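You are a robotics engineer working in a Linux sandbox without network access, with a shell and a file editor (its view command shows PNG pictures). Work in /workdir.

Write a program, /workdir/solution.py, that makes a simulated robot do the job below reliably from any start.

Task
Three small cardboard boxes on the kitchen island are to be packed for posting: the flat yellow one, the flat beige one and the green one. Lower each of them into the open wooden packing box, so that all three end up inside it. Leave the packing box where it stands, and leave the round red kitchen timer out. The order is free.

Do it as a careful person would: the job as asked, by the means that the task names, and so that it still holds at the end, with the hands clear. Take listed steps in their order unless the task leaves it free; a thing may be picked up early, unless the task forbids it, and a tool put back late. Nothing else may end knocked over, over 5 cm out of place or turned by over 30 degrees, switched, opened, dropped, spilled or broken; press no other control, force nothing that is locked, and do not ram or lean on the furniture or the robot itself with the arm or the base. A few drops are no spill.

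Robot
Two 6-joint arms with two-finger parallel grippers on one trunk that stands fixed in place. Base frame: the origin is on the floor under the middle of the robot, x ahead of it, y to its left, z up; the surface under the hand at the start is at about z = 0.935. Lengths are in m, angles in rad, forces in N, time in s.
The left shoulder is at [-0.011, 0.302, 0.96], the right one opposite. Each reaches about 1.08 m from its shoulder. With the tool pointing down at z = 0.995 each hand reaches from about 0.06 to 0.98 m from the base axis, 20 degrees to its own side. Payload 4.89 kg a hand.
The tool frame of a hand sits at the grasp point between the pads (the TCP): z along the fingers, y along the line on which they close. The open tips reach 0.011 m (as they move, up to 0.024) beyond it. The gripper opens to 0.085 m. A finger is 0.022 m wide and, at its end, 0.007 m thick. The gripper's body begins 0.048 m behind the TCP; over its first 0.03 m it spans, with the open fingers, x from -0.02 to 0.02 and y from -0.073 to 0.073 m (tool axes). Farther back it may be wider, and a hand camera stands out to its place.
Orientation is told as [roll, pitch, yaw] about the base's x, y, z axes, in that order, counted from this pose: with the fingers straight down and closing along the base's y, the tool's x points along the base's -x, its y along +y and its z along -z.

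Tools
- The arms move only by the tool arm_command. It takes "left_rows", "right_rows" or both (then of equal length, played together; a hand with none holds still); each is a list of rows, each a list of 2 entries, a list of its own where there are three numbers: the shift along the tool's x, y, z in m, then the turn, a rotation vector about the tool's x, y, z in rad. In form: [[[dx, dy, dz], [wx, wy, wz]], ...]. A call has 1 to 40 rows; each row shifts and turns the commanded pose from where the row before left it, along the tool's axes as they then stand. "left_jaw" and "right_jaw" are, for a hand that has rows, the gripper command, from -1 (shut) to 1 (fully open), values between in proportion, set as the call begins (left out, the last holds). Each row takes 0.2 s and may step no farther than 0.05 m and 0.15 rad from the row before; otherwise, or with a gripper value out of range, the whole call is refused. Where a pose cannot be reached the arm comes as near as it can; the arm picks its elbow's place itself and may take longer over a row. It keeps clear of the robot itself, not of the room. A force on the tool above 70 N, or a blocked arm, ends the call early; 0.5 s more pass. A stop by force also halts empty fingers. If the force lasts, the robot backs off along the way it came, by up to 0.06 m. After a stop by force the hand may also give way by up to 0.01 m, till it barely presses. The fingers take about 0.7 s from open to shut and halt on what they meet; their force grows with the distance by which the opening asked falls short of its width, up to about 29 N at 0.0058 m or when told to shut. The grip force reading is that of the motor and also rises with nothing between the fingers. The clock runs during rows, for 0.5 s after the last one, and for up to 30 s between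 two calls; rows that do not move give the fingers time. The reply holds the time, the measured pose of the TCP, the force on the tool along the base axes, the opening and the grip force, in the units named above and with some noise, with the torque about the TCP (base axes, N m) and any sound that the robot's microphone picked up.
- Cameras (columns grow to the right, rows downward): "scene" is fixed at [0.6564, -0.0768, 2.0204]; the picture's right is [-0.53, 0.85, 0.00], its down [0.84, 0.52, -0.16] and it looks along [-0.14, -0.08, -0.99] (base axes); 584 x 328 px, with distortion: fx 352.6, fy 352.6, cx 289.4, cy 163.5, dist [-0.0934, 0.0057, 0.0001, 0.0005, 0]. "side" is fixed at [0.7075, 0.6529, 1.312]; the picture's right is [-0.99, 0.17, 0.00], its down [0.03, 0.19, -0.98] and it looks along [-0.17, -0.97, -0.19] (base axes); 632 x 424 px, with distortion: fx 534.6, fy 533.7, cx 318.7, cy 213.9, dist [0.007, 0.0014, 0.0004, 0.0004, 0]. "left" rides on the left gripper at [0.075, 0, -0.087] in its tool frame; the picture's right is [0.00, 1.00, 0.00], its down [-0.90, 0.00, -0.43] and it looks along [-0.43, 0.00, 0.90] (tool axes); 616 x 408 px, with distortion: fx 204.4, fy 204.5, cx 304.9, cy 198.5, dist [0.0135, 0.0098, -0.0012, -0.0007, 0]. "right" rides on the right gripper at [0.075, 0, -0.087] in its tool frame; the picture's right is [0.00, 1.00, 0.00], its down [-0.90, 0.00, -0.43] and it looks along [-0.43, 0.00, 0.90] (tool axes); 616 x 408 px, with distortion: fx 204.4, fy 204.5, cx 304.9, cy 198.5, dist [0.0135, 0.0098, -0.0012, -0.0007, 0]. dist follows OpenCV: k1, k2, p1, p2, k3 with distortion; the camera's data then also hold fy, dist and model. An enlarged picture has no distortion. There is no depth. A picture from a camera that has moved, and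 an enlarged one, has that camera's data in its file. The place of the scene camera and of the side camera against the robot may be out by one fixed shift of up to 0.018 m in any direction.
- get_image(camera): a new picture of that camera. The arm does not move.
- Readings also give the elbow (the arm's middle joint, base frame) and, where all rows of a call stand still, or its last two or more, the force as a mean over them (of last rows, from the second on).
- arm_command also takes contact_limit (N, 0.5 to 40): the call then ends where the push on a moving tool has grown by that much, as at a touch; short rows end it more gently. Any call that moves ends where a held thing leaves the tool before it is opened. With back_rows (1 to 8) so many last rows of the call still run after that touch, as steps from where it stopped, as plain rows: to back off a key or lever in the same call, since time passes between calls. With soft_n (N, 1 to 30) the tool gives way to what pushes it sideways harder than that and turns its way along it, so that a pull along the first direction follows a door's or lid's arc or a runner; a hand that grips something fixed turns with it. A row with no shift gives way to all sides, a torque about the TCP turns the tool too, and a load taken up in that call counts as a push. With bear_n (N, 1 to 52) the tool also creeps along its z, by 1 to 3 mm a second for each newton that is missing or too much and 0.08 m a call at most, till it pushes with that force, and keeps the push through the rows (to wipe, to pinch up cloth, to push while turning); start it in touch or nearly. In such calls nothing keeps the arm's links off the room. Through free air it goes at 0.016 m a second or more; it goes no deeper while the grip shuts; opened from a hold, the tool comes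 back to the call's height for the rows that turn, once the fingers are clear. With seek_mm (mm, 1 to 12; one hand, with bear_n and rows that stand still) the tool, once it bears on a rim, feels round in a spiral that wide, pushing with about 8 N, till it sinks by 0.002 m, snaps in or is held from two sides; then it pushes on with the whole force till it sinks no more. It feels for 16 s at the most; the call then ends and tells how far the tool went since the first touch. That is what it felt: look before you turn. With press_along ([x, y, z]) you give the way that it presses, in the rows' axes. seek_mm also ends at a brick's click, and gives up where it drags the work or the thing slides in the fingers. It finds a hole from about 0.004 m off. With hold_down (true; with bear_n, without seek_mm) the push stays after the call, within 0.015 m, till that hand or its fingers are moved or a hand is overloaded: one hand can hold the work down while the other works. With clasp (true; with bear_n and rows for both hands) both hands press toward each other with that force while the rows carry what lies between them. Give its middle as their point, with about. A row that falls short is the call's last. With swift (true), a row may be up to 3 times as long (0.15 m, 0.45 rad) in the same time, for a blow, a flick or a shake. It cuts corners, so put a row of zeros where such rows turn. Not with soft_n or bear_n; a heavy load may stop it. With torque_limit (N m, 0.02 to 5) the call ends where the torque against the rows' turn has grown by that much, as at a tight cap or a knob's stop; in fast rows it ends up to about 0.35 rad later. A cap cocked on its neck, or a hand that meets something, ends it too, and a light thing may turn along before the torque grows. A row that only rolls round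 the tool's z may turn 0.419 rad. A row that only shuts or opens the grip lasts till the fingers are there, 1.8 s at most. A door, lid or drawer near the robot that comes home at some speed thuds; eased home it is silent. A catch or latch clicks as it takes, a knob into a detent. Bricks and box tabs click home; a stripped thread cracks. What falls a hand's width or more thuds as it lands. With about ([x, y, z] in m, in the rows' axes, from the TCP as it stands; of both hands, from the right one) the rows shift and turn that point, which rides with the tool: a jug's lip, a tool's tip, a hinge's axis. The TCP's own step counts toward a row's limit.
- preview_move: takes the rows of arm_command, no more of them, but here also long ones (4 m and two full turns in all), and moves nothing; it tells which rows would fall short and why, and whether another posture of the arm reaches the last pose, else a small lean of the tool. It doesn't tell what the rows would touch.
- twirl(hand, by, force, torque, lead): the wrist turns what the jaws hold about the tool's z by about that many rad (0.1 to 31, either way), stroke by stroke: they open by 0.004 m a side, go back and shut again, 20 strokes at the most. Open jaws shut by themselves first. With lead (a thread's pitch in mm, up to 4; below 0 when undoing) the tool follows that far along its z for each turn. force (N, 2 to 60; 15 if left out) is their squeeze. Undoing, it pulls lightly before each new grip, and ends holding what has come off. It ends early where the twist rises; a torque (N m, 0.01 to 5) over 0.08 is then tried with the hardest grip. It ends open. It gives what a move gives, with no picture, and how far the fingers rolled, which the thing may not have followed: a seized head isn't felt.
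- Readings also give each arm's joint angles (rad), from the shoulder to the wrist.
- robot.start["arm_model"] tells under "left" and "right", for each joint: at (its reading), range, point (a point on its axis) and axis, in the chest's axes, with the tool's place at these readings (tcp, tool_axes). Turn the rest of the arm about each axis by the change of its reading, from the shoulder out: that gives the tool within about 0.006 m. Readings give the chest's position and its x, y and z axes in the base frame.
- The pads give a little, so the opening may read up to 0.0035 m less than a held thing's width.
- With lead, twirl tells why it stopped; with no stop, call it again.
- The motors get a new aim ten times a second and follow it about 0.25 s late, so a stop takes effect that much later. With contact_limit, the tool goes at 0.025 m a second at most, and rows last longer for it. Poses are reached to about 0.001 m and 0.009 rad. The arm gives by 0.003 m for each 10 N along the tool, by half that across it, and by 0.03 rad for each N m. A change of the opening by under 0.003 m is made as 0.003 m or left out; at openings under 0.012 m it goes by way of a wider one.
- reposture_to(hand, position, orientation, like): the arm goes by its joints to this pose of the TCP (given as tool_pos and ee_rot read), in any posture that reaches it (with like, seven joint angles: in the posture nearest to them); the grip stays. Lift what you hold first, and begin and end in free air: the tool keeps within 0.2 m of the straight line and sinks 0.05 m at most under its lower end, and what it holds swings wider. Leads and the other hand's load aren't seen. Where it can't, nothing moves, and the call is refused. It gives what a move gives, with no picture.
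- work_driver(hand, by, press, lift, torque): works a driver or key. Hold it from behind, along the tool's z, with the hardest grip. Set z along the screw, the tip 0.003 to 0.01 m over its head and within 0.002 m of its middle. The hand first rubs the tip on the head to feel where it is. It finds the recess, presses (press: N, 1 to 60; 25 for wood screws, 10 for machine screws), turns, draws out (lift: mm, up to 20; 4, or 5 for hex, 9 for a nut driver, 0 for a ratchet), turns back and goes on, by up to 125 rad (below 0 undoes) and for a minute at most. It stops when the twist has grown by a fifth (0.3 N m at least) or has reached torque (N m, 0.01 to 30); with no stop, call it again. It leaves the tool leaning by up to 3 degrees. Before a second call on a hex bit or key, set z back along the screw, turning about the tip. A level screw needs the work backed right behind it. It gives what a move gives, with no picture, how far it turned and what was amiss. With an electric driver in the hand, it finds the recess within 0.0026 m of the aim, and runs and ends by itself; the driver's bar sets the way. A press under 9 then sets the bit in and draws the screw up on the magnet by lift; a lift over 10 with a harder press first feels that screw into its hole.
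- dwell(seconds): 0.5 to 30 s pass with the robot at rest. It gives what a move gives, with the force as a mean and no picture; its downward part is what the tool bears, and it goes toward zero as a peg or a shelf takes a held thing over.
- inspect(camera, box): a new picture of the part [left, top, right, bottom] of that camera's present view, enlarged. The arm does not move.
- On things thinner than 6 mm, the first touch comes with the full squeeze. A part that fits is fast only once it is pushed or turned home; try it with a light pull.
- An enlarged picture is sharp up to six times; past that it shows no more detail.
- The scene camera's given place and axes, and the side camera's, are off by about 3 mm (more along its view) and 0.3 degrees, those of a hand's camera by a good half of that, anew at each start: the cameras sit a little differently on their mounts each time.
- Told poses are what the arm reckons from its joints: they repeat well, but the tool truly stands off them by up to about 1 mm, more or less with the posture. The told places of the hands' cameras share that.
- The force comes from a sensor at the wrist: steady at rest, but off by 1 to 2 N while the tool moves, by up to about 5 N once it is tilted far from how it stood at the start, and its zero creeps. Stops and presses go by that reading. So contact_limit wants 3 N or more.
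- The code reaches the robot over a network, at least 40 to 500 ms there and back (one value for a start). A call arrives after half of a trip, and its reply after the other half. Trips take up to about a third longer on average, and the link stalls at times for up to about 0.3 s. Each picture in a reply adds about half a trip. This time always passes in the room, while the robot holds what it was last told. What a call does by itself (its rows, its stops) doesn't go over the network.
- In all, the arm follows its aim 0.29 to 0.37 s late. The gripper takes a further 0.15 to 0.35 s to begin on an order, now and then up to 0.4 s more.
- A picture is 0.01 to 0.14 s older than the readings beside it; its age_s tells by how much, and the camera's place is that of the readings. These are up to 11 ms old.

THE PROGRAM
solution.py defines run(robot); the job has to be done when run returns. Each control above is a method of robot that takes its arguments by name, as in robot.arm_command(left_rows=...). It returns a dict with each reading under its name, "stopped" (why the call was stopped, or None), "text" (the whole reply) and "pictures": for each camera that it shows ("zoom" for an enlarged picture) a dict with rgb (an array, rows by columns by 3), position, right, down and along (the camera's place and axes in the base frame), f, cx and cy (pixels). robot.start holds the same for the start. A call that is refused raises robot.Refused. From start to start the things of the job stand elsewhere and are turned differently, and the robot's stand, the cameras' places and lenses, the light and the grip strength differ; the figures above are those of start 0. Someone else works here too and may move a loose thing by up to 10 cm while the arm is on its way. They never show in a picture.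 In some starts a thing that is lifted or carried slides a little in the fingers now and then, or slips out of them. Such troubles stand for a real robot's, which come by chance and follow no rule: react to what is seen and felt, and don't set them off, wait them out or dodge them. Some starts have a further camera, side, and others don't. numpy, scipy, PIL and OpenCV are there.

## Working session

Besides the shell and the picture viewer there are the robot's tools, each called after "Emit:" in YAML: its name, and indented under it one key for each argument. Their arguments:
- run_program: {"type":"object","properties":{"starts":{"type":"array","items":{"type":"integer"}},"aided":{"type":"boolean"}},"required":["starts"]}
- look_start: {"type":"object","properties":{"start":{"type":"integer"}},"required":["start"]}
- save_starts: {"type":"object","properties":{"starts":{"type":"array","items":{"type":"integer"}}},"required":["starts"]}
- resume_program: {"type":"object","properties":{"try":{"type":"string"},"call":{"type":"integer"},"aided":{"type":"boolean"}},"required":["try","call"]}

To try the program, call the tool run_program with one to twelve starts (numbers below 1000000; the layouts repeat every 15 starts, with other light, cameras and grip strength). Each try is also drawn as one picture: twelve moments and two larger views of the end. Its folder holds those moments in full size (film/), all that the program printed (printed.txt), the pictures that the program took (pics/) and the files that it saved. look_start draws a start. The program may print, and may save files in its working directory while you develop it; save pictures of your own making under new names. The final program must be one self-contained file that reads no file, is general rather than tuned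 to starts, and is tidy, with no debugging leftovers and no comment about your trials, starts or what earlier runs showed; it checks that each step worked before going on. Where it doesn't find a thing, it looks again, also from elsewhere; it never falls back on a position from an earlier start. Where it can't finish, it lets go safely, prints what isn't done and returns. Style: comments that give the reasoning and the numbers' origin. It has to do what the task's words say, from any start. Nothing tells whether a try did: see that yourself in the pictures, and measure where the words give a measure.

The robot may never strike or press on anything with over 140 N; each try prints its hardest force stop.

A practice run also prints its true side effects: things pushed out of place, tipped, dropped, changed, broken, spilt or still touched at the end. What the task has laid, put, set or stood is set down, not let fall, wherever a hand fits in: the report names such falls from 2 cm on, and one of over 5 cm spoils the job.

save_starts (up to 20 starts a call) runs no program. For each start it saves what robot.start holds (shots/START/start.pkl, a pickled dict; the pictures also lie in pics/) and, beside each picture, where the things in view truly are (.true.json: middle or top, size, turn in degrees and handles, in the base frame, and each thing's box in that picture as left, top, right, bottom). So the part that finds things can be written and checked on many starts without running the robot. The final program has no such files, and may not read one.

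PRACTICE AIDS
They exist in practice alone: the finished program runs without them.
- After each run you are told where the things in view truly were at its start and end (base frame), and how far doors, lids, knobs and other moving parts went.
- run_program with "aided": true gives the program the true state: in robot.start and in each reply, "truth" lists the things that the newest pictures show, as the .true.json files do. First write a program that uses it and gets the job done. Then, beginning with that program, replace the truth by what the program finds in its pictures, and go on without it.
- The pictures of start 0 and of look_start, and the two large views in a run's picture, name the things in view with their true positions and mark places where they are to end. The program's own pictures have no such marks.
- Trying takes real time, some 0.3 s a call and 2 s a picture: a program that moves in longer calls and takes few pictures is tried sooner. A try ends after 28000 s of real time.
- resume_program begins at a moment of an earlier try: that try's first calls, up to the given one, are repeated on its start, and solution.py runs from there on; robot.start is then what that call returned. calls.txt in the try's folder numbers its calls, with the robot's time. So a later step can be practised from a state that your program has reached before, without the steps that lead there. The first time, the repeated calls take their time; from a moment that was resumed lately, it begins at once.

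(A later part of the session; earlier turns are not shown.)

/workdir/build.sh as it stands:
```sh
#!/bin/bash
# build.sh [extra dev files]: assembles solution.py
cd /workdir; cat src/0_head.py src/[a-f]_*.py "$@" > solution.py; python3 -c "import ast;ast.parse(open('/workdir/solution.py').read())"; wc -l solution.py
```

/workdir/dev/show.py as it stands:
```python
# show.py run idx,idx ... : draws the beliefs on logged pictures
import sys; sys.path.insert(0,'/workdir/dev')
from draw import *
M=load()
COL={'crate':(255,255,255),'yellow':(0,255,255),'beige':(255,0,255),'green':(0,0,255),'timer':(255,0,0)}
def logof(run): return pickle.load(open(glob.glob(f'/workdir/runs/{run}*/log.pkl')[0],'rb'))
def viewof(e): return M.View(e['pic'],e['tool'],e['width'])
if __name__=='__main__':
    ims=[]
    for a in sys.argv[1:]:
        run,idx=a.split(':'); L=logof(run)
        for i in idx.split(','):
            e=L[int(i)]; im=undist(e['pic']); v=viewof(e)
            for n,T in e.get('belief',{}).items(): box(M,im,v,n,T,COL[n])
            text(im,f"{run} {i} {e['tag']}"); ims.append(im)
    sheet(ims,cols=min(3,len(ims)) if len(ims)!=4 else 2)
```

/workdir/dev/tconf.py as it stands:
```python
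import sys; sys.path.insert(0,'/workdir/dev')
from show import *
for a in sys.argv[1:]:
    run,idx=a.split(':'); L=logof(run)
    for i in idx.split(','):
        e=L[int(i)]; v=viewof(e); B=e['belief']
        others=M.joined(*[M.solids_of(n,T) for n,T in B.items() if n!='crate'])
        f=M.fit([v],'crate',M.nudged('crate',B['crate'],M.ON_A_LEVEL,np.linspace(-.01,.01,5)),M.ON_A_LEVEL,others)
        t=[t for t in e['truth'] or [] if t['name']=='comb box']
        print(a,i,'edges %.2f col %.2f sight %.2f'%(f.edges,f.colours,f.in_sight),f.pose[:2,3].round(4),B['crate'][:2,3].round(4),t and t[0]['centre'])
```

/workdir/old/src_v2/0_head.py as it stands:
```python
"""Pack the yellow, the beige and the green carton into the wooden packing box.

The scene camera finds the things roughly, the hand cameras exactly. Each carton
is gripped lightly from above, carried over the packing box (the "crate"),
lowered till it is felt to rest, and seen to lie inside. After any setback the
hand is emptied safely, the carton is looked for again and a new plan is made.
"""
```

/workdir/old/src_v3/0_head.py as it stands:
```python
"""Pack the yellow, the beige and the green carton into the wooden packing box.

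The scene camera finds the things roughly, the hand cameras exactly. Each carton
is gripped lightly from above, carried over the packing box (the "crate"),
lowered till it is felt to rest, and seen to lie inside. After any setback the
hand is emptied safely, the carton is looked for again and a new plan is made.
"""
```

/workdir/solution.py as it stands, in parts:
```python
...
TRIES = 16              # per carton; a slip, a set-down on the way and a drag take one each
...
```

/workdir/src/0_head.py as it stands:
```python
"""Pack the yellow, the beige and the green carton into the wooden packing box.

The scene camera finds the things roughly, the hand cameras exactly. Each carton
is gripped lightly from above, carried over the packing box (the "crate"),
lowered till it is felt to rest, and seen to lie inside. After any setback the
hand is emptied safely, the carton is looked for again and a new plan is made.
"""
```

Emit:
run_program:
  starts: [270,271,272,273,274,275,276,277,278,279,280,281]
  aided: true

```text
start 270: the program ran to its end; ended at 218 s after 90 calls; force stops 0; side effects: none; picture: runs/022_start270/film.png
truly, at the start (base frame, m): seed box middle [0.59, -0.257, 0.946], turned -123.0 degrees; comb box middle [0.876, -0.198, 0.985], turned 0.0 degrees; seed box middle [0.687, -0.435, 0.946], turned -72.0 degrees; stock cube box middle [0.52, -0.025, 0.971], turned -134.0 degrees
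truly, at the end (base frame, m): seed box middle [0.876, -0.198, 0.956], turned 180.0 degrees; comb box middle [0.876, -0.198, 0.985], turned 0.0 degrees; seed box middle [0.875, -0.197, 0.978], turned -1.0 degrees; stock cube box middle [0.823, -0.197, 0.981], turned -90.0 degrees
truly, parts that move: dial turns from 0 (shut) to 355 (open) degrees: 0 at the start, 0 to 0 on the way, 0 at the end; island upper left drawer slides from 0 (shut) to 440 (open) mm: 0 at the start, 0 to 0 on the way, 0 at the end; island upper right drawer slides from 0 (shut) to 440 (open) mm: 0 at the start, 0 to 0 on the way, 0 at the end
    SLIP t 30.8 crate frame -0.091 -0.022 z 1.080
    found 6 yellow (-0.145 -0.032) z 0.946 up 2 tilt 0
    plan yellow staging
    SLIP t 80.3 crate frame -0.221 0.008 z 1.078
    found 14 yellow (-0.210 -0.021) z 0.946 up 2 tilt 0
All three boxes are inside the packing box.
t 217.4 pics 32 cpu 44

start 271: the program ran to its end; ended at 188 s after 70 calls; force stops 0; side effects: none; picture: runs/022_start271/film.png
truly, at the start (base frame, m): seed box middle [0.666, -0.064, 0.946], turned 154.0 degrees; comb box middle [0.549, 0.127, 0.985], turned -39.0 degrees; seed box middle [0.847, -0.252, 0.946], turned -35.0 degrees; stock cube box middle [0.498, 0.416, 0.971], turned -123.0 degrees
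truly, at the end (base frame, m): seed box middle [0.547, 0.126, 0.956], turned 141.0 degrees; comb box middle [0.549, 0.127, 0.985], turned -39.0 degrees; seed box middle [0.547, 0.127, 0.978], turned -39.0 degrees; stock cube box middle [0.51, 0.159, 0.981], turned -129.0 degrees
truly, parts that move: dial turns from 0 (shut) to 355 (open) degrees: 0 at the start, 0 to 0 on the way, 0 at the end; island upper left drawer slides from 0 (shut) to 440 (open) mm: 0 at the start, 0 to 0 on the way, 0 at the end
    in hand 8 beige [-2.  0.  5.] 5
    SLIP t 74.9 crate frame -0.314 0.071 z 1.083
    found 11 beige (-0.367 0.084) z 0.946 up 2 tilt 0
All three boxes are inside the packing box.
t 187.6 pics 24 cpu 34

start 272: the program ran to its end; ended at 147 s after 51 calls; force stops 0; side effects: none; picture: runs/022_start272/film.png
truly, at the start (base frame, m): seed box middle [0.405, -0.134, 0.946], turned 67.0 degrees; comb box middle [0.456, 0.001, 0.985], turned -171.0 degrees; seed box middle [0.6, -0.337, 0.946], turned -128.0 degrees; stock cube box middle [0.46, 0.394, 0.971], turned -140.0 degrees
truly, at the end (base frame, m): seed box middle [0.457, 0.001, 0.956], turned 9.0 degrees; comb box middle [0.456, 0.001, 0.985], turned -171.0 degrees; seed box middle [0.456, 0.002, 0.978], turned -171.0 degrees; stock cube box middle [0.505, 0.009, 0.981], turned -80.0 degrees; pastry board middle [0.625, -0.735, 0.949], turned -90.0 degrees
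truly, parts that move: island upper left drawer slides from 0 (shut) to 440 (open) mm: 0 at the start, 0 to 0 on the way, 0 at the end; dial turns from 0 (shut) to 355 (open) degrees: 0 at the start, 0 to 0 on the way, 0 at the end; island upper right drawer slides from 0 (shut) to 440 (open) mm: 0 at the start, 0 to 0 on the way, 0 at the end
All three boxes are inside the packing box.
t 145.8 pics 17 cpu 24

start 273: the program ran to its end; ended at 172 s after 67 calls; force stops 0; side effects: none; picture: runs/022_start273/film.png
truly, at the start (base frame, m): seed box middle [0.659, -0.128, 0.946], turned 72.0 degrees; comb box middle [0.609, 0.064, 0.985], turned 88.0 degrees; seed box middle [0.983, -0.4, 0.946], turned 178.0 degrees; stock cube box middle [0.552, 0.264, 0.971], turned -66.0 degrees; dial middle [0.83, 0.152, 0.983], turned to 0.0 degrees (shut 0.0, open 355.0)
truly, at the end (base frame, m): seed box middle [0.607, 0.063, 0.956], turned 88.0 degrees; comb box middle [0.609, 0.064, 0.985], turned 88.0 degrees; seed box middle [0.61, 0.063, 0.978], turned 88.0 degrees; stock cube box middle [0.608, 0.113, 0.981], turned -2.0 degrees
truly, parts that move: dial turns from 0 (shut) to 355 (open) degrees: 0 at the start, 0 to 0 on the way, 0 at the end; island upper left drawer slides from 0 (shut) to 440 (open) mm: 0 at the start, 0 to 0 on the way, 0 at the end
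    plan beige staging
All three boxes are inside the packing box.
t 171.3 pics 22 cpu 25

start 274: the program ran to its end; ended at 197 s after 73 calls; force stops 0; side effects: none; picture: runs/022_start274/film.png
truly, at the start (base frame, m): seed box middle [0.696, -0.175, 0.946], turned 35.0 degrees; comb box middle [0.721, 0.106, 0.985], turned 143.0 degrees; seed box middle [1.018, -0.343, 0.946], turned 117.0 degrees; stock cube box middle [0.854, 0.383, 0.971], turned 11.0 degrees
truly, at the end (base frame, m): seed box middle [0.721, 0.104, 0.956], turned 143.0 degrees; comb box middle [0.721, 0.106, 0.985], turned 143.0 degrees; seed box middle [0.721, 0.102, 0.978], turned 143.0 degrees; stock cube box middle [0.682, 0.134, 0.981], turned 54.0 degrees
truly, parts that move: island upper left drawer slides from 0 (shut) to 440 (open) mm: 0 at the start, 0 to 0 on the way, 0 at the end; dial turns from 0 (shut) to 355 (open) degrees: 0 at the start, 0 to 0 on the way, 0 at the end
    in hand 8 beige [-2.  0.  5.] 6
Setback with the beige box: the packing box does not show where it should be
    found 12 beige (-0.508 0.180) z 0.946 up 2 tilt 0
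    in hand 16 beige [-2.  0.  5.] 5
All three boxes are inside the packing box.
t 196.8 pics 25 cpu 36

start 275: the program ran to its end; ended at 121 s after 51 calls; force stops 0; side effects: none; picture: runs/022_start275/film.png
truly, at the start (base frame, m): seed box middle [0.426, -0.214, 0.946], turned -122.0 degrees; comb box middle [0.628, 0.097, 0.985], turned 61.0 degrees; seed box middle [0.738, -0.211, 0.946], turned 121.0 degrees; stock cube box middle [0.393, 0.393, 0.971], turned -35.0 degrees
truly, at the end (base frame, m): seed box middle [0.628, 0.099, 0.956], turned -119.0 degrees; comb box middle [0.628, 0.097, 0.985], turned 61.0 degrees; seed box middle [0.627, 0.099, 0.978], turned 61.0 degrees; stock cube box middle [0.652, 0.142, 0.981], turned -29.0 degrees
truly, parts that move: island upper left drawer slides from 0 (shut) to 440 (open) mm: 0 at the start, 0 to 0 on the way, 0 at the end; dial turns from 0 (shut) to 355 (open) degrees: 0 at the start, 0 to 0 on the way, 0 at the end
All three boxes are inside the packing box.
t 120.8 pics 17 cpu 23

start 276: the program ran to its end; ended at 140 s after 50 calls; force stops 0; side effects: none; picture: runs/022_start276/film.png
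truly, at the start (base frame, m): seed box middle [0.492, -0.316, 0.946], turned 112.0 degrees; comb box middle [0.912, -0.223, 0.985], turned -9.0 degrees; seed box middle [0.644, -0.354, 0.946], turned 99.0 degrees; stock cube box middle [0.522, -0.059, 0.971], turned 120.0 degrees
truly, at the end (base frame, m): seed box middle [0.909, -0.225, 0.956], turned 171.0 degrees; comb box middle [0.912, -0.223, 0.985], turned -9.0 degrees; seed box middle [0.906, -0.224, 0.978], turned 171.0 degrees; stock cube box middle [0.856, -0.216, 0.981], turned 81.0 degrees
truly, parts that move: island upper left drawer slides from 0 (shut) to 440 (open) mm: 0 at the start, 0 to 0 on the way, 0 at the end; island upper right drawer slides from 0 (shut) to 440 (open) mm: 0 at the start, 0 to 0 on the way, 0 at the end; dial turns from 0 (shut) to 355 (open) degrees: 0 at the start, 0 to 0 on the way, 0 at the end
    in hand 13 green [-2.  0.  6.] 7
All three boxes are inside the packing box.
t 138.8 pics 17 cpu 24

start 277: the program ran to its end; ended at 161 s after 66 calls; force stops 0; side effects: none; picture: runs/022_start277/film.png
truly, at the start (base frame, m): seed box middle [0.626, -0.144, 0.946], turned -140.0 degrees; comb box middle [0.818, -0.154, 0.985], turned -15.0 degrees; seed box middle [0.992, -0.274, 0.946], turned -147.0 degrees; stock cube box middle [0.713, 0.341, 0.971], turned -63.0 degrees
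truly, at the end (base frame, m): seed box middle [0.817, -0.152, 0.956], turned 166.0 degrees; comb box middle [0.818, -0.154, 0.985], turned -15.0 degrees; seed box middle [0.816, -0.155, 0.978], turned 165.0 degrees; stock cube box middle [0.765, -0.136, 0.981], turned -105.0 degrees
truly, parts that move: dial turns from 0 (shut) to 355 (open) degrees: 0 at the start, 0 to 0 on the way, 0 at the end; island upper left drawer slides from 0 (shut) to 440 (open) mm: 0 at the start, 0 to 0 on the way, 0 at the end; island upper right drawer slides from 0 (shut) to 440 (open) mm: 0 at the start, 0 to 0 on the way, 0 at the end
    plan beige staging
All three boxes are inside the packing box.
t 160.9 pics 22 cpu 26

start 278: the program ran to its end; ended at 119 s after 50 calls; force stops 0; side effects: none; picture: runs/022_start278/film.png
truly, at the start (base frame, m): seed box middle [0.399, -0.387, 0.946], turned 22.0 degrees; comb box middle [0.66, 0.087, 0.985], turned -29.0 degrees; seed box middle [0.809, -0.286, 0.946], turned 113.0 degrees; stock cube box middle [0.48, 0.036, 0.971], turned -83.0 degrees; dial middle [0.689, 0.25, 0.983], turned to 0.0 degrees (shut 0.0, open 355.0)
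truly, at the end (base frame, m): seed box middle [0.657, 0.089, 0.956], turned -29.0 degrees; comb box middle [0.66, 0.087, 0.985], turned -29.0 degrees; seed box middle [0.655, 0.091, 0.978], turned 151.0 degrees; stock cube box middle [0.702, 0.063, 0.981], turned -119.0 degrees; pastry board middle [0.625, -0.735, 0.949], turned -90.0 degrees
truly, parts that move: dial turns from 0 (shut) to 355 (open) degrees: 0 at the start, 0 to 0 on the way, 0 at the end; island upper right drawer slides from 0 (shut) to 440 (open) mm: 0 at the start, 0 to 0 on the way, 0 at the end; island upper left drawer slides from 0 (shut) to 440 (open) mm: 0 at the start, 0 to 0 on the way, 0 at the end
All three boxes are inside the packing box.
t 118.5 pics 17 cpu 23

start 279: the program ran to its end; ended at 123 s after 50 calls; force stops 0; side effects: none; picture: runs/022_start279/film.png
truly, at the start (base frame, m): seed box middle [0.63, -0.379, 0.946], turned 70.0 degrees; comb box middle [0.663, -0.106, 0.985], turned 122.0 degrees; seed box middle [0.929, -0.148, 0.946], turned 76.0 degrees; stock cube box middle [0.503, -0.038, 0.971], turned 56.0 degrees
truly, at the end (base frame, m): seed box middle [0.659, -0.103, 0.956], turned 122.0 degrees; comb box middle [0.663, -0.106, 0.985], turned 122.0 degrees; seed box middle [0.659, -0.101, 0.978], turned 122.0 degrees; stock cube box middle [0.632, -0.059, 0.981], turned 32.0 degrees
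truly, parts that move: island upper right drawer slides from 0 (shut) to 440 (open) mm: 0 at the start, 0 to 0 on the way, 0 at the end; dial turns from 0 (shut) to 355 (open) degrees: 0 at the start, 0 to 0 on the way, 0 at the end; island upper left drawer slides from 0 (shut) to 440 (open) mm: 0 at the start, 0 to 0 on the way, 0 at the end
All three boxes are inside the packing box.
t 122.5 pics 17 cpu 24

start 280: the program ran to its end; ended at 171 s after 68 calls; force stops 0; side effects: none; picture: runs/022_start280/film.png
truly, at the start (base frame, m): seed box middle [0.553, -0.189, 0.946], turned 164.0 degrees; comb box middle [0.62, 0.045, 0.985], turned 34.0 degrees; seed box middle [0.821, -0.371, 0.946], turned 157.0 degrees; stock cube box middle [0.654, 0.413, 0.971], turned 138.0 degrees
truly, at the end (base frame, m): seed box middle [0.621, 0.046, 0.956], turned -147.0 degrees; comb box middle [0.62, 0.045, 0.985], turned 34.0 degrees; seed box middle [0.624, 0.046, 0.978], turned -146.0 degrees; stock cube box middle [0.578, 0.017, 0.981], turned 124.0 degrees
truly, parts that move: island upper left drawer slides from 0 (shut) to 440 (open) mm: 0 at the start, 0 to 0 on the way, 0 at the end; dial turns from 0 (shut) to 355 (open) degrees: 0 at the start, 0 to 0 on the way, 0 at the end; island upper right drawer slides from 0 (shut) to 440 (open) mm: 0 at the start, 0 to 0 on the way, 0 at the end
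    in hand 3 yellow [-1.  0.  7.] 7
    SLIP t 108.8 crate frame 0.190 0.252 z 1.095
    found 15 green (0.201 0.260) z 0.971 up 2 tilt 0
    ERR 21 look green green 8 mm tilt 0
All three boxes are inside the packing box.
t 171.2 pics 23 cpu 31

start 281: the program ran to its end; ended at 136 s after 52 calls; force stops 0; side effects: none; picture: runs/022_start281/film.png
truly, at the start (base frame, m): seed box middle [0.474, 0.153, 0.946], turned 148.0 degrees; comb box middle [0.866, 0.077, 0.985], turned -8.0 degrees; seed box middle [0.975, -0.063, 0.946], turned 149.0 degrees; stock cube box middle [0.559, 0.395, 0.971], turned 64.0 degrees
truly, at the end (base frame, m): seed box middle [0.864, 0.077, 0.956], turned 172.0 degrees; comb box middle [0.866, 0.077, 0.985], turned -8.0 degrees; seed box middle [0.864, 0.077, 0.978], turned 172.0 degrees; stock cube box middle [0.811, 0.083, 0.981], turned 82.0 degrees
truly, parts that move: island upper left drawer slides from 0 (shut) to 440 (open) mm: 0 at the start, 0 to 0 on the way, 0 at the end; dial turns from 0 (shut) to 355 (open) degrees: 0 at the start, 0 to 0 on the way, 0 at the end
All three boxes are inside the packing box.
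t 136.0 pics 17 cpu 25
```

```bash
cd /workdir && python3 dev/tconf.py 022_start274:9 && python3 dev/show.py 022_start274:9 022_start270:3,5 && ./build.sh dev/logger.py dev/faults.py && cat >> solution.py <<'E'
FAULT_RANGE=(-0.06,-0.015); FAULT_SHARE=0.45; TRIES=9
E
```

```text
022_start274:9 9 edges 0.33 col 0.57 sight 0.85 [0.717 0.105] [0.7205 0.1025] [0.721, 0.106, 0.985]
1629 solution.py
```

View /workdir/dev/m.png

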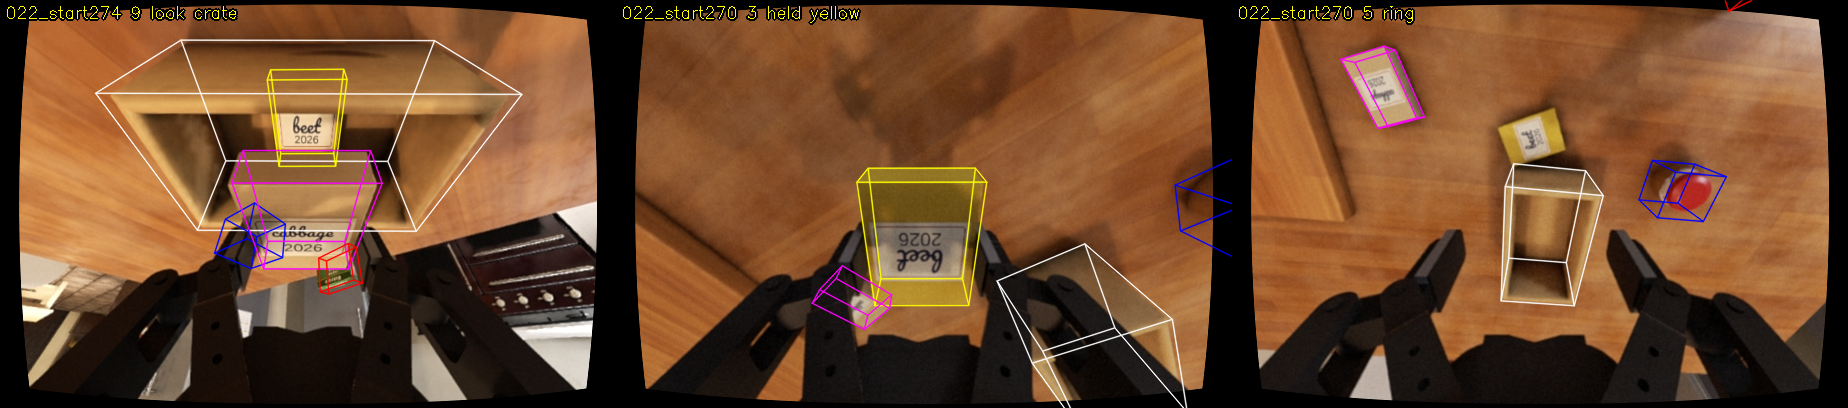

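Emit:
run_program:
  starts: [285,286,287,288,289,290,291,292]
  aided: true

```text
start 285: the program ran to its end; ended at 169 s after 71 calls; force stops 0; side effects: none; picture: runs/023_start285/film.png
truly, at the start (base frame, m): seed box middle [0.59, -0.257, 0.946], turned -122.0 degrees; comb box middle [0.876, -0.198, 0.985], turned 0.0 degrees; seed box middle [0.687, -0.435, 0.946], turned -72.0 degrees; stock cube box middle [0.52, -0.025, 0.971], turned -134.0 degrees
truly, at the end (base frame, m): seed box middle [0.877, -0.197, 0.956], turned 180.0 degrees; comb box middle [0.876, -0.198, 0.985], turned 0.0 degrees; seed box middle [0.877, -0.196, 0.978], turned 0.0 degrees; stock cube box middle [0.825, -0.197, 0.981], turned -91.0 degrees
truly, parts that move: dial turns from 0 (shut) to 355 (open) degrees: 0 at the start, 0 to 0 on the way, 0 at the end; island upper left drawer slides from 0 (shut) to 440 (open) mm: 0 at the start, 0 to 0 on the way, 0 at the end; island upper right drawer slides from 0 (shut) to 440 (open) mm: 0 at the start, 0 to 0 on the way, 0 at the end
    FAULT yellow outside wall by -0.022 pic 4
    found 6 yellow (-0.073 -0.014) z 1.046 up 2 tilt 0
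All three boxes are inside the packing box.
t 168.8 pics 24 cpu 36

start 286: the program ran to its end; ended at 198 s after 73 calls; force stops 0; side effects: none; picture: runs/023_start286/film.png
truly, at the start (base frame, m): seed box middle [0.666, -0.064, 0.946], turned 154.0 degrees; comb box middle [0.549, 0.127, 0.985], turned -39.0 degrees; seed box middle [0.847, -0.252, 0.946], turned -35.0 degrees; stock cube box middle [0.498, 0.416, 0.971], turned -123.0 degrees
truly, at the end (base frame, m): seed box middle [0.548, 0.126, 0.956], turned 141.0 degrees; comb box middle [0.549, 0.127, 0.985], turned -39.0 degrees; seed box middle [0.547, 0.127, 0.978], turned -40.0 degrees; stock cube box middle [0.51, 0.16, 0.981], turned -130.0 degrees
truly, parts that move: dial turns from 0 (shut) to 355 (open) degrees: 0 at the start, 0 to 0 on the way, 0 at the end; island upper left drawer slides from 0 (shut) to 440 (open) mm: 0 at the start, 0 to 0 on the way, 0 at the end
    FAULT yellow outside wall by -0.058 pic 4
    36.4 ['heard: thud']
    found 6 yellow (-0.008 0.005) z 0.947 up 2 tilt 1
    ERR 6 ring yellow 9 mm tilt 0
All three boxes are inside the packing box.
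t 197.0 pics 24 cpu 37

start 287: the program ran to its end; ended at 364 s after 129 calls; force stops 0; side effects: stock cube box was dropped, not set down; picture: runs/023_start287/film.png
truly, at the start (base frame, m): seed box middle [0.405, -0.134, 0.946], turned 67.0 degrees; comb box middle [0.456, 0.001, 0.985], turned -171.0 degrees; seed box middle [0.6, -0.337, 0.946], turned -128.0 degrees; stock cube box middle [0.46, 0.394, 0.971], turned -140.0 degrees; dial middle [0.695, 0.25, 0.983], turned to 0.0 degrees (shut 0.0, open 355.0); kitchen timer middle [0.695, 0.25, 0.952], turned -90.0 degrees
truly, at the end (base frame, m): seed box middle [0.457, 0.0, 0.956], turned 10.0 degrees; comb box middle [0.456, 0.001, 0.985], turned -171.0 degrees; seed box middle [0.456, 0.003, 0.978], turned -171.0 degrees; stock cube box middle [0.51, 0.015, 0.981], turned -77.0 degrees; pastry board middle [0.625, -0.735, 0.949], turned -90.0 degrees
truly, parts that move: dial turns from 0 (shut) to 355 (open) degrees: 0 at the start, 0 to 0 on the way, 0 at the end; island upper left drawer slides from 0 (shut) to 440 (open) mm: 0 at the start, 0 to 0 on the way, 0 at the end; island upper right drawer slides from 0 (shut) to 440 (open) mm: 0 at the start, 0 to 0 on the way, 0 at the end
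    FAULT yellow outside wall by -0.037 pic 4
    found 6 yellow (-0.041 0.004) z 0.956 up 2 tilt 0
    plan yellow drag [0.041 0.002 0.   ]
    found 12 yellow (-0.003 -0.002) z 0.956 up 2 tilt 0
    FAULT beige outside wall by -0.025 pic 21
    found 23 beige (-0.003 0.005) z 0.978 up 2 tilt 0
    FAULT green outside wall by -0.049 pic 33
    251.9 ['heard: thud']
    found 35 green (0.055 0.004) z 0.981 up 2 tilt 0
Setback with the green box: there is no way to take it and set it down
    found 40 green (0.055 0.004) z 0.981 up 2 tilt 0
Setback with the green box: there is no way to take it and set it down
    found 44 green (0.056 0.003) z 0.981 up 2 tilt 0
Not done: the green box fell into the packing box and could not be set down anew.
t 361.6 pics 47 cpu 112

start 288: the program ran to its end; ended at 235 s after 87 calls; force stops 0; side effects: none; picture: runs/023_start288/film.png
truly, at the start (base frame, m): seed box middle [0.659, -0.128, 0.946], turned 72.0 degrees; comb box middle [0.609, 0.064, 0.985], turned 88.0 degrees; seed box middle [0.983, -0.4, 0.946], turned 178.0 degrees; stock cube box middle [0.552, 0.264, 0.971], turned -66.0 degrees
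truly, at the end (base frame, m): seed box middle [0.608, 0.064, 0.956], turned 89.0 degrees; comb box middle [0.609, 0.064, 0.985], turned 88.0 degrees; seed box middle [0.607, 0.062, 0.978], turned -91.0 degrees; stock cube box middle [0.611, 0.115, 0.981], turned -2.0 degrees
truly, parts that move: dial turns from 0 (shut) to 355 (open) degrees: 0 at the start, 0 to 0 on the way, 0 at the end; island upper left drawer slides from 0 (shut) to 440 (open) mm: 0 at the start, 0 to 0 on the way, 0 at the end
    ERR 0 survey green 29 mm tilt 0
    ERR 1 look yellow green 21 mm tilt 0
    plan beige staging
    FAULT beige outside wall by -0.017 pic 14
    found 16 beige (-0.082 -0.030) z 1.046 up 2 tilt 0
All three boxes are inside the packing box.
t 234.2 pics 29 cpu 39

start 289: the program ran to its end; ended at 248 s after 87 calls; force stops 0; side effects: none; picture: runs/023_start289/film.png
truly, at the start (base frame, m): seed box middle [0.696, -0.175, 0.946], turned 35.0 degrees; comb box middle [0.721, 0.106, 0.985], turned 143.0 degrees; seed box middle [1.018, -0.343, 0.946], turned 117.0 degrees; stock cube box middle [0.854, 0.383, 0.971], turned 11.0 degrees
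truly, at the end (base frame, m): seed box middle [0.721, 0.105, 0.956], turned 143.0 degrees; comb box middle [0.721, 0.106, 0.985], turned 143.0 degrees; seed box middle [0.721, 0.102, 0.978], turned 143.0 degrees; stock cube box middle [0.68, 0.138, 0.981], turned 53.0 degrees
truly, parts that move: dial turns from 0 (shut) to 355 (open) degrees: 0 at the start, 0 to 0 on the way, 0 at the end; island upper left drawer slides from 0 (shut) to 440 (open) mm: 0 at the start, 0 to 0 on the way, 0 at the end
    FAULT yellow outside wall by -0.033 pic 4
    found 6 yellow (-0.046 -0.001) z 0.956 up 2 tilt 0
    plan yellow drag [-0.041  0.026  0.   ]
    found 12 yellow (0.001 0.001) z 0.956 up 2 tilt 0
All three boxes are inside the packing box.
t 248.1 pics 29 cpu 53

start 290: the program ran to its end; ended at 402 s after 154 calls; force stops 0; side effects: none; picture: runs/023_start290/film.png
truly, at the start (base frame, m): seed box middle [0.426, -0.214, 0.946], turned -122.0 degrees; comb box middle [0.628, 0.097, 0.985], turned 61.0 degrees; seed box middle [0.738, -0.211, 0.946], turned 121.0 degrees; stock cube box middle [0.393, 0.393, 0.971], turned -35.0 degrees
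truly, at the end (base frame, m): seed box middle [0.627, 0.1, 0.956], turned -119.0 degrees; comb box middle [0.628, 0.097, 0.985], turned 61.0 degrees; seed box middle [0.629, 0.103, 0.978], turned 61.0 degrees; stock cube box middle [0.604, 0.055, 0.981], turned -29.0 degrees
truly, parts that move: island upper left drawer slides from 0 (shut) to 440 (open) mm: 0 at the start, 0 to 0 on the way, 0 at the end; dial turns from 0 (shut) to 355 (open) degrees: 0 at the start, 0 to 0 on the way, 0 at the end
    FAULT yellow outside wall by -0.042 pic 4
    32.7 ['heard: thud']
    found 6 yellow (-0.056 0.007) z 0.956 up 2 tilt 0
    look 9 yellow NOT SEEN
Setback with the yellow box: the yellow box does not show where it should be
    found 12 yellow (-0.058 0.003) z 0.956 up 2 tilt 0
    look 15 yellow NOT SEEN
    plan yellow drag [0.022 0.034 0.   ]
    found 18 yellow (-0.020 0.001) z 0.956 up 2 tilt 0
    plan yellow staging
    in hand 31 beige [-2.  0.  6.] 6
    SLIP t 240.0 crate frame -0.148 -0.165 z 1.084
    found 34 beige (-0.190 -0.213) z 0.946 up 2 tilt 0
    in hand 38 beige [-2.  0.  5.] 6
    FAULT green outside wall by -0.051 pic 44
    found 46 green (-0.041 0.002) z 1.043 up 2 tilt 42
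    in hand 50 green [-5.  0.  5.] 10
All three boxes are inside the packing box.
t 402.2 pics 54 cpu 101

start 291: the program ran to its end; ended at 257 s after 93 calls; force stops 0; side effects: stock cube box was dropped, not set down; cabbage seed box was dropped, not set down; picture: runs/023_start291/film.png
truly, at the start (base frame, m): seed box middle [0.492, -0.316, 0.946], turned 112.0 degrees; comb box middle [0.912, -0.223, 0.985], turned -9.0 degrees; seed box middle [0.644, -0.354, 0.946], turned 99.0 degrees; stock cube box middle [0.522, -0.059, 0.971], turned 120.0 degrees
truly, at the end (base frame, m): seed box middle [0.897, -0.223, 0.956], turned 171.0 degrees; comb box middle [0.912, -0.223, 0.985], turned -9.0 degrees; seed box middle [0.853, -0.216, 0.971], turned 171.0 degrees; stock cube box middle [0.964, -0.228, 0.957], turned 81.0 degrees
truly, parts that move: island upper left drawer slides from 0 (shut) to 440 (open) mm: 0 at the start, 0 to 0 on the way, 0 at the end; island upper right drawer slides from 0 (shut) to 440 (open) mm: 0 at the start, 0 to 0 on the way, 0 at the end; dial turns from 0 (shut) to 355 (open) degrees: 0 at the start, 0 to 0 on the way, 0 at the end
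    FAULT beige outside wall by -0.051 pic 9
    found 11 beige (0.052 0.003) z 0.967 up 2 tilt 24
Setback with the beige box: there is no way to take it and set it down
    found 15 beige (0.052 0.003) z 0.967 up 2 tilt 30
Setback with the beige box: there is no way to take it and set it down
    found 19 beige (0.052 0.003) z 0.967 up 2 tilt 27
    FAULT green outside wall by -0.058 pic 24
    175.9 ['heard: thud']
    found 26 green (-0.050 -0.000) z 0.967 up 1 tilt 32
    ERR 26 ring green 10 mm tilt 0
Setback with the green box: there is no way to take it and set it down
    found 30 green (-0.050 -0.001) z 0.967 up 1 tilt 31
    ERR 30 ring green 10 mm tilt 0
Setback with the green box: there is no way to take it and set it down
    found 34 green (-0.049 -0.001) z 0.967 up 1 tilt 31
    ERR 34 ring green 11 mm tilt 0
Not done: the beige box fell into the packing box and could not be set down anew; the green box fell into the packing box and could not be set down anew.
t 253.3 pics 37 cpu 71

start 292: the program ran to its end; ended at 190 s after 66 calls; force stops 0; side effects: none; picture: runs/023_start292/film.png
truly, at the start (base frame, m): seed box middle [0.626, -0.144, 0.946], turned -140.0 degrees; comb box middle [0.818, -0.154, 0.985], turned -15.0 degrees; seed box middle [0.992, -0.274, 0.946], turned -147.0 degrees; stock cube box middle [0.713, 0.341, 0.971], turned -63.0 degrees
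truly, at the end (base frame, m): seed box middle [0.818, -0.153, 0.956], turned 165.0 degrees; comb box middle [0.818, -0.154, 0.985], turned -15.0 degrees; seed box middle [0.817, -0.155, 0.978], turned 165.0 degrees; stock cube box middle [0.765, -0.139, 0.981], turned -105.0 degrees
truly, parts that move: dial turns from 0 (shut) to 355 (open) degrees: 0 at the start, 0 to 0 on the way, 0 at the end; island upper left drawer slides from 0 (shut) to 440 (open) mm: 0 at the start, 0 to 0 on the way, 0 at the end; island upper right drawer slides from 0 (shut) to 440 (open) mm: 0 at the start, 0 to 0 on the way, 0 at the end
    plan beige staging
All three boxes are inside the packing box.
t 189.6 pics 22 cpu 30
```

```bash
cd /workdir && ls -la . src dev && cat build.sh && wc -l src/*
```

```text
.:
total 124
drwxr-xr-x   9 agent agent  4096 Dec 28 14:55 .
drwxr-xr-x  22 root  root   4096 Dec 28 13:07 ..
-rwxr-xr-x   1 agent agent   220 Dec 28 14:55 build.sh
drwxr-xr-x   2 agent agent  4096 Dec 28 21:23 dev
drwxr-xr-x   4 agent agent  4096 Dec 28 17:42 old
drwxr-xr-x   2 agent agent  4096 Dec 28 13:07 pics
drwxr-xr-x 130 agent agent  4096 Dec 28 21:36 runs
drwxr-xr-x  22 agent agent  4096 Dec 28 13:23 shots
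-rw-r--r--   1 agent agent 85346 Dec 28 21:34 solution.py
drwxr-xr-x   2 agent agent  4096 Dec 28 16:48 src
drwxr-xr-x   3 agent agent  4096 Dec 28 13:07 start0

dev:
total 11012
drwxr-xr-x 2 agent agent    4096 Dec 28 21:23 .
drwxr-xr-x 9 agent agent    4096 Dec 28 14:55 ..
-rw-r--r-- 1 agent agent   78065 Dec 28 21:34 _cat.py
-rw-r--r-- 1 agent agent    3220 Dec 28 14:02 aided_eyes.py
-rw-r--r-- 1 agent agent    1499 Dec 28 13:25 base.py
-rw-r--r-- 1 agent agent    1190 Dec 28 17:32 collect.py
-rw-r--r-- 1 agent agent    2121 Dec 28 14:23 colours.py
-rw-r--r-- 1 agent agent    1528 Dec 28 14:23 data.py
-rw-r--r-- 1 agent agent     676 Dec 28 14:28 draw.py
-rw-r--r-- 1 agent agent    1487 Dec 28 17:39 faults.py
-rw-r--r-- 1 agent agent       8 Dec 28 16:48 few.py
-rw-r--r-- 1 agent agent     971 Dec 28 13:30 grip.py
-rw-r--r-- 1 agent agent     836 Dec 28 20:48 grip2.py
-rw-r--r-- 1 agent agent    5341 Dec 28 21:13 logger.py
-rw-r--r-- 1 agent agent  976150 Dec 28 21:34 m.png
-rw-r--r-- 1 agent agent 4057750 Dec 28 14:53 m2.png
-rw-r--r-- 1 agent agent    1916 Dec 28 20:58 moves.py
-rw-r--r-- 1 agent agent 3004264 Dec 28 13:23 scenes0.png
-rw-r--r-- 1 agent agent 2959344 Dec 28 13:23 scenes1.png
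-rw-r--r-- 1 agent agent     662 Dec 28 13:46 sheet.py
-rw-r--r-- 1 agent agent     787 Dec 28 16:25 show.py
-rw-r--r-- 1 agent agent     646 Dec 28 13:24 summ.py
-rw-r--r-- 1 agent agent    1276 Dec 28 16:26 t1.py
-rw-r--r-- 1 agent agent     853 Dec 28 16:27 t2.py
-rw-r--r-- 1 agent agent     404 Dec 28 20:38 t3.py
-rw-r--r-- 1 agent agent     711 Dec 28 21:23 tbare.py
-rw-r--r-- 1 agent agent    2177 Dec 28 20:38 tchain.py
-rw-r--r-- 1 agent agent     616 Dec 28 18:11 tconf.py
-rw-r--r-- 1 agent agent    1552 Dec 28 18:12 tconf2.py
-rw-r--r-- 1 agent agent    2188 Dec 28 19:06 tconf3.py
-rw-r--r-- 1 agent agent     734 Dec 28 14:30 tcrate.py
-rw-r--r-- 1 agent agent    1043 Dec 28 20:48 tdrag.py
-rw-r--r-- 1 agent agent    1831 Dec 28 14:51 teyes.py
-rw-r--r-- 1 agent agent    2137 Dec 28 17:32 tfall.py
-rw-r--r-- 1 agent agent    1010 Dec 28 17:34 tfall2.py
-rw-r--r-- 1 agent agent    1291 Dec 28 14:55 tfalse.py
-rw-r--r-- 1 agent agent    1517 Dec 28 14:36 tglobal.py
-rw-r--r-- 1 agent agent    2820 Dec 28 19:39 tgreen.py
-rw-r--r-- 1 agent agent    1593 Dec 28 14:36 theld.py
-rw-r--r-- 1 agent agent     801 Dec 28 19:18 theld2.py
-rw-r--r-- 1 agent agent    1329 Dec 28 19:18 therr.py
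-rw-r--r-- 1 agent agent    1000 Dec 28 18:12 tmoved.py
-rw-r--r-- 1 agent agent    1028 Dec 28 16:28 tplan.py
-rw-r--r-- 1 agent agent    1834 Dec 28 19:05 trim.py
-rw-r--r-- 1 agent agent    1097 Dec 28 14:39 truthw.py
-rw-r--r-- 1 agent agent    1282 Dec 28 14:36 tscene.py
-rw-r--r-- 1 agent agent     747 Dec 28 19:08 tserr.py
-rw-r--r-- 1 agent agent     685 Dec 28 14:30 tsize.py
-rw-r--r-- 1 agent agent     244 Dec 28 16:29 tstage.py
-rw-r--r-- 1 agent agent      13 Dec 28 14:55 verbose.py

src:
total 104
drwxr-xr-x 2 agent agent  4096 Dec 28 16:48 .
drwxr-xr-x 9 agent agent  4096 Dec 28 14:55 ..
-rw-r--r-- 1 agent agent   399 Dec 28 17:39 0_head.py
-rw-r--r-- 1 agent agent 11366 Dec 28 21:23 a_geom.py
-rw-r--r-- 1 agent agent 18955 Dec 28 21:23 b_see.py
-rw-r--r-- 1 agent agent 20771 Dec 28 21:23 c_plan.py
-rw-r--r-- 1 agent agent  4520 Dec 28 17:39 d_hands.py
-rw-r--r-- 1 agent agent  9125 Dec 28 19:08 e_eyes.py
-rw-r--r-- 1 agent agent 13328 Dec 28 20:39 f_job.py
#!/bin/bash
# build.sh [extra dev files]: assembles solution.py
cd /workdir; cat src/0_head.py src/[a-f]_*.py "$@" > solution.py; python3 -c "import ast;ast.parse(open('/workdir/solution.py').read())"; wc -l solution.py
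    7 src/0_head.py
  276 src/a_geom.py
  350 src/b_see.py
  365 src/c_plan.py
   98 src/d_hands.py
  160 src/e_eyes.py
  265 src/f_job.py
 1521 total
```

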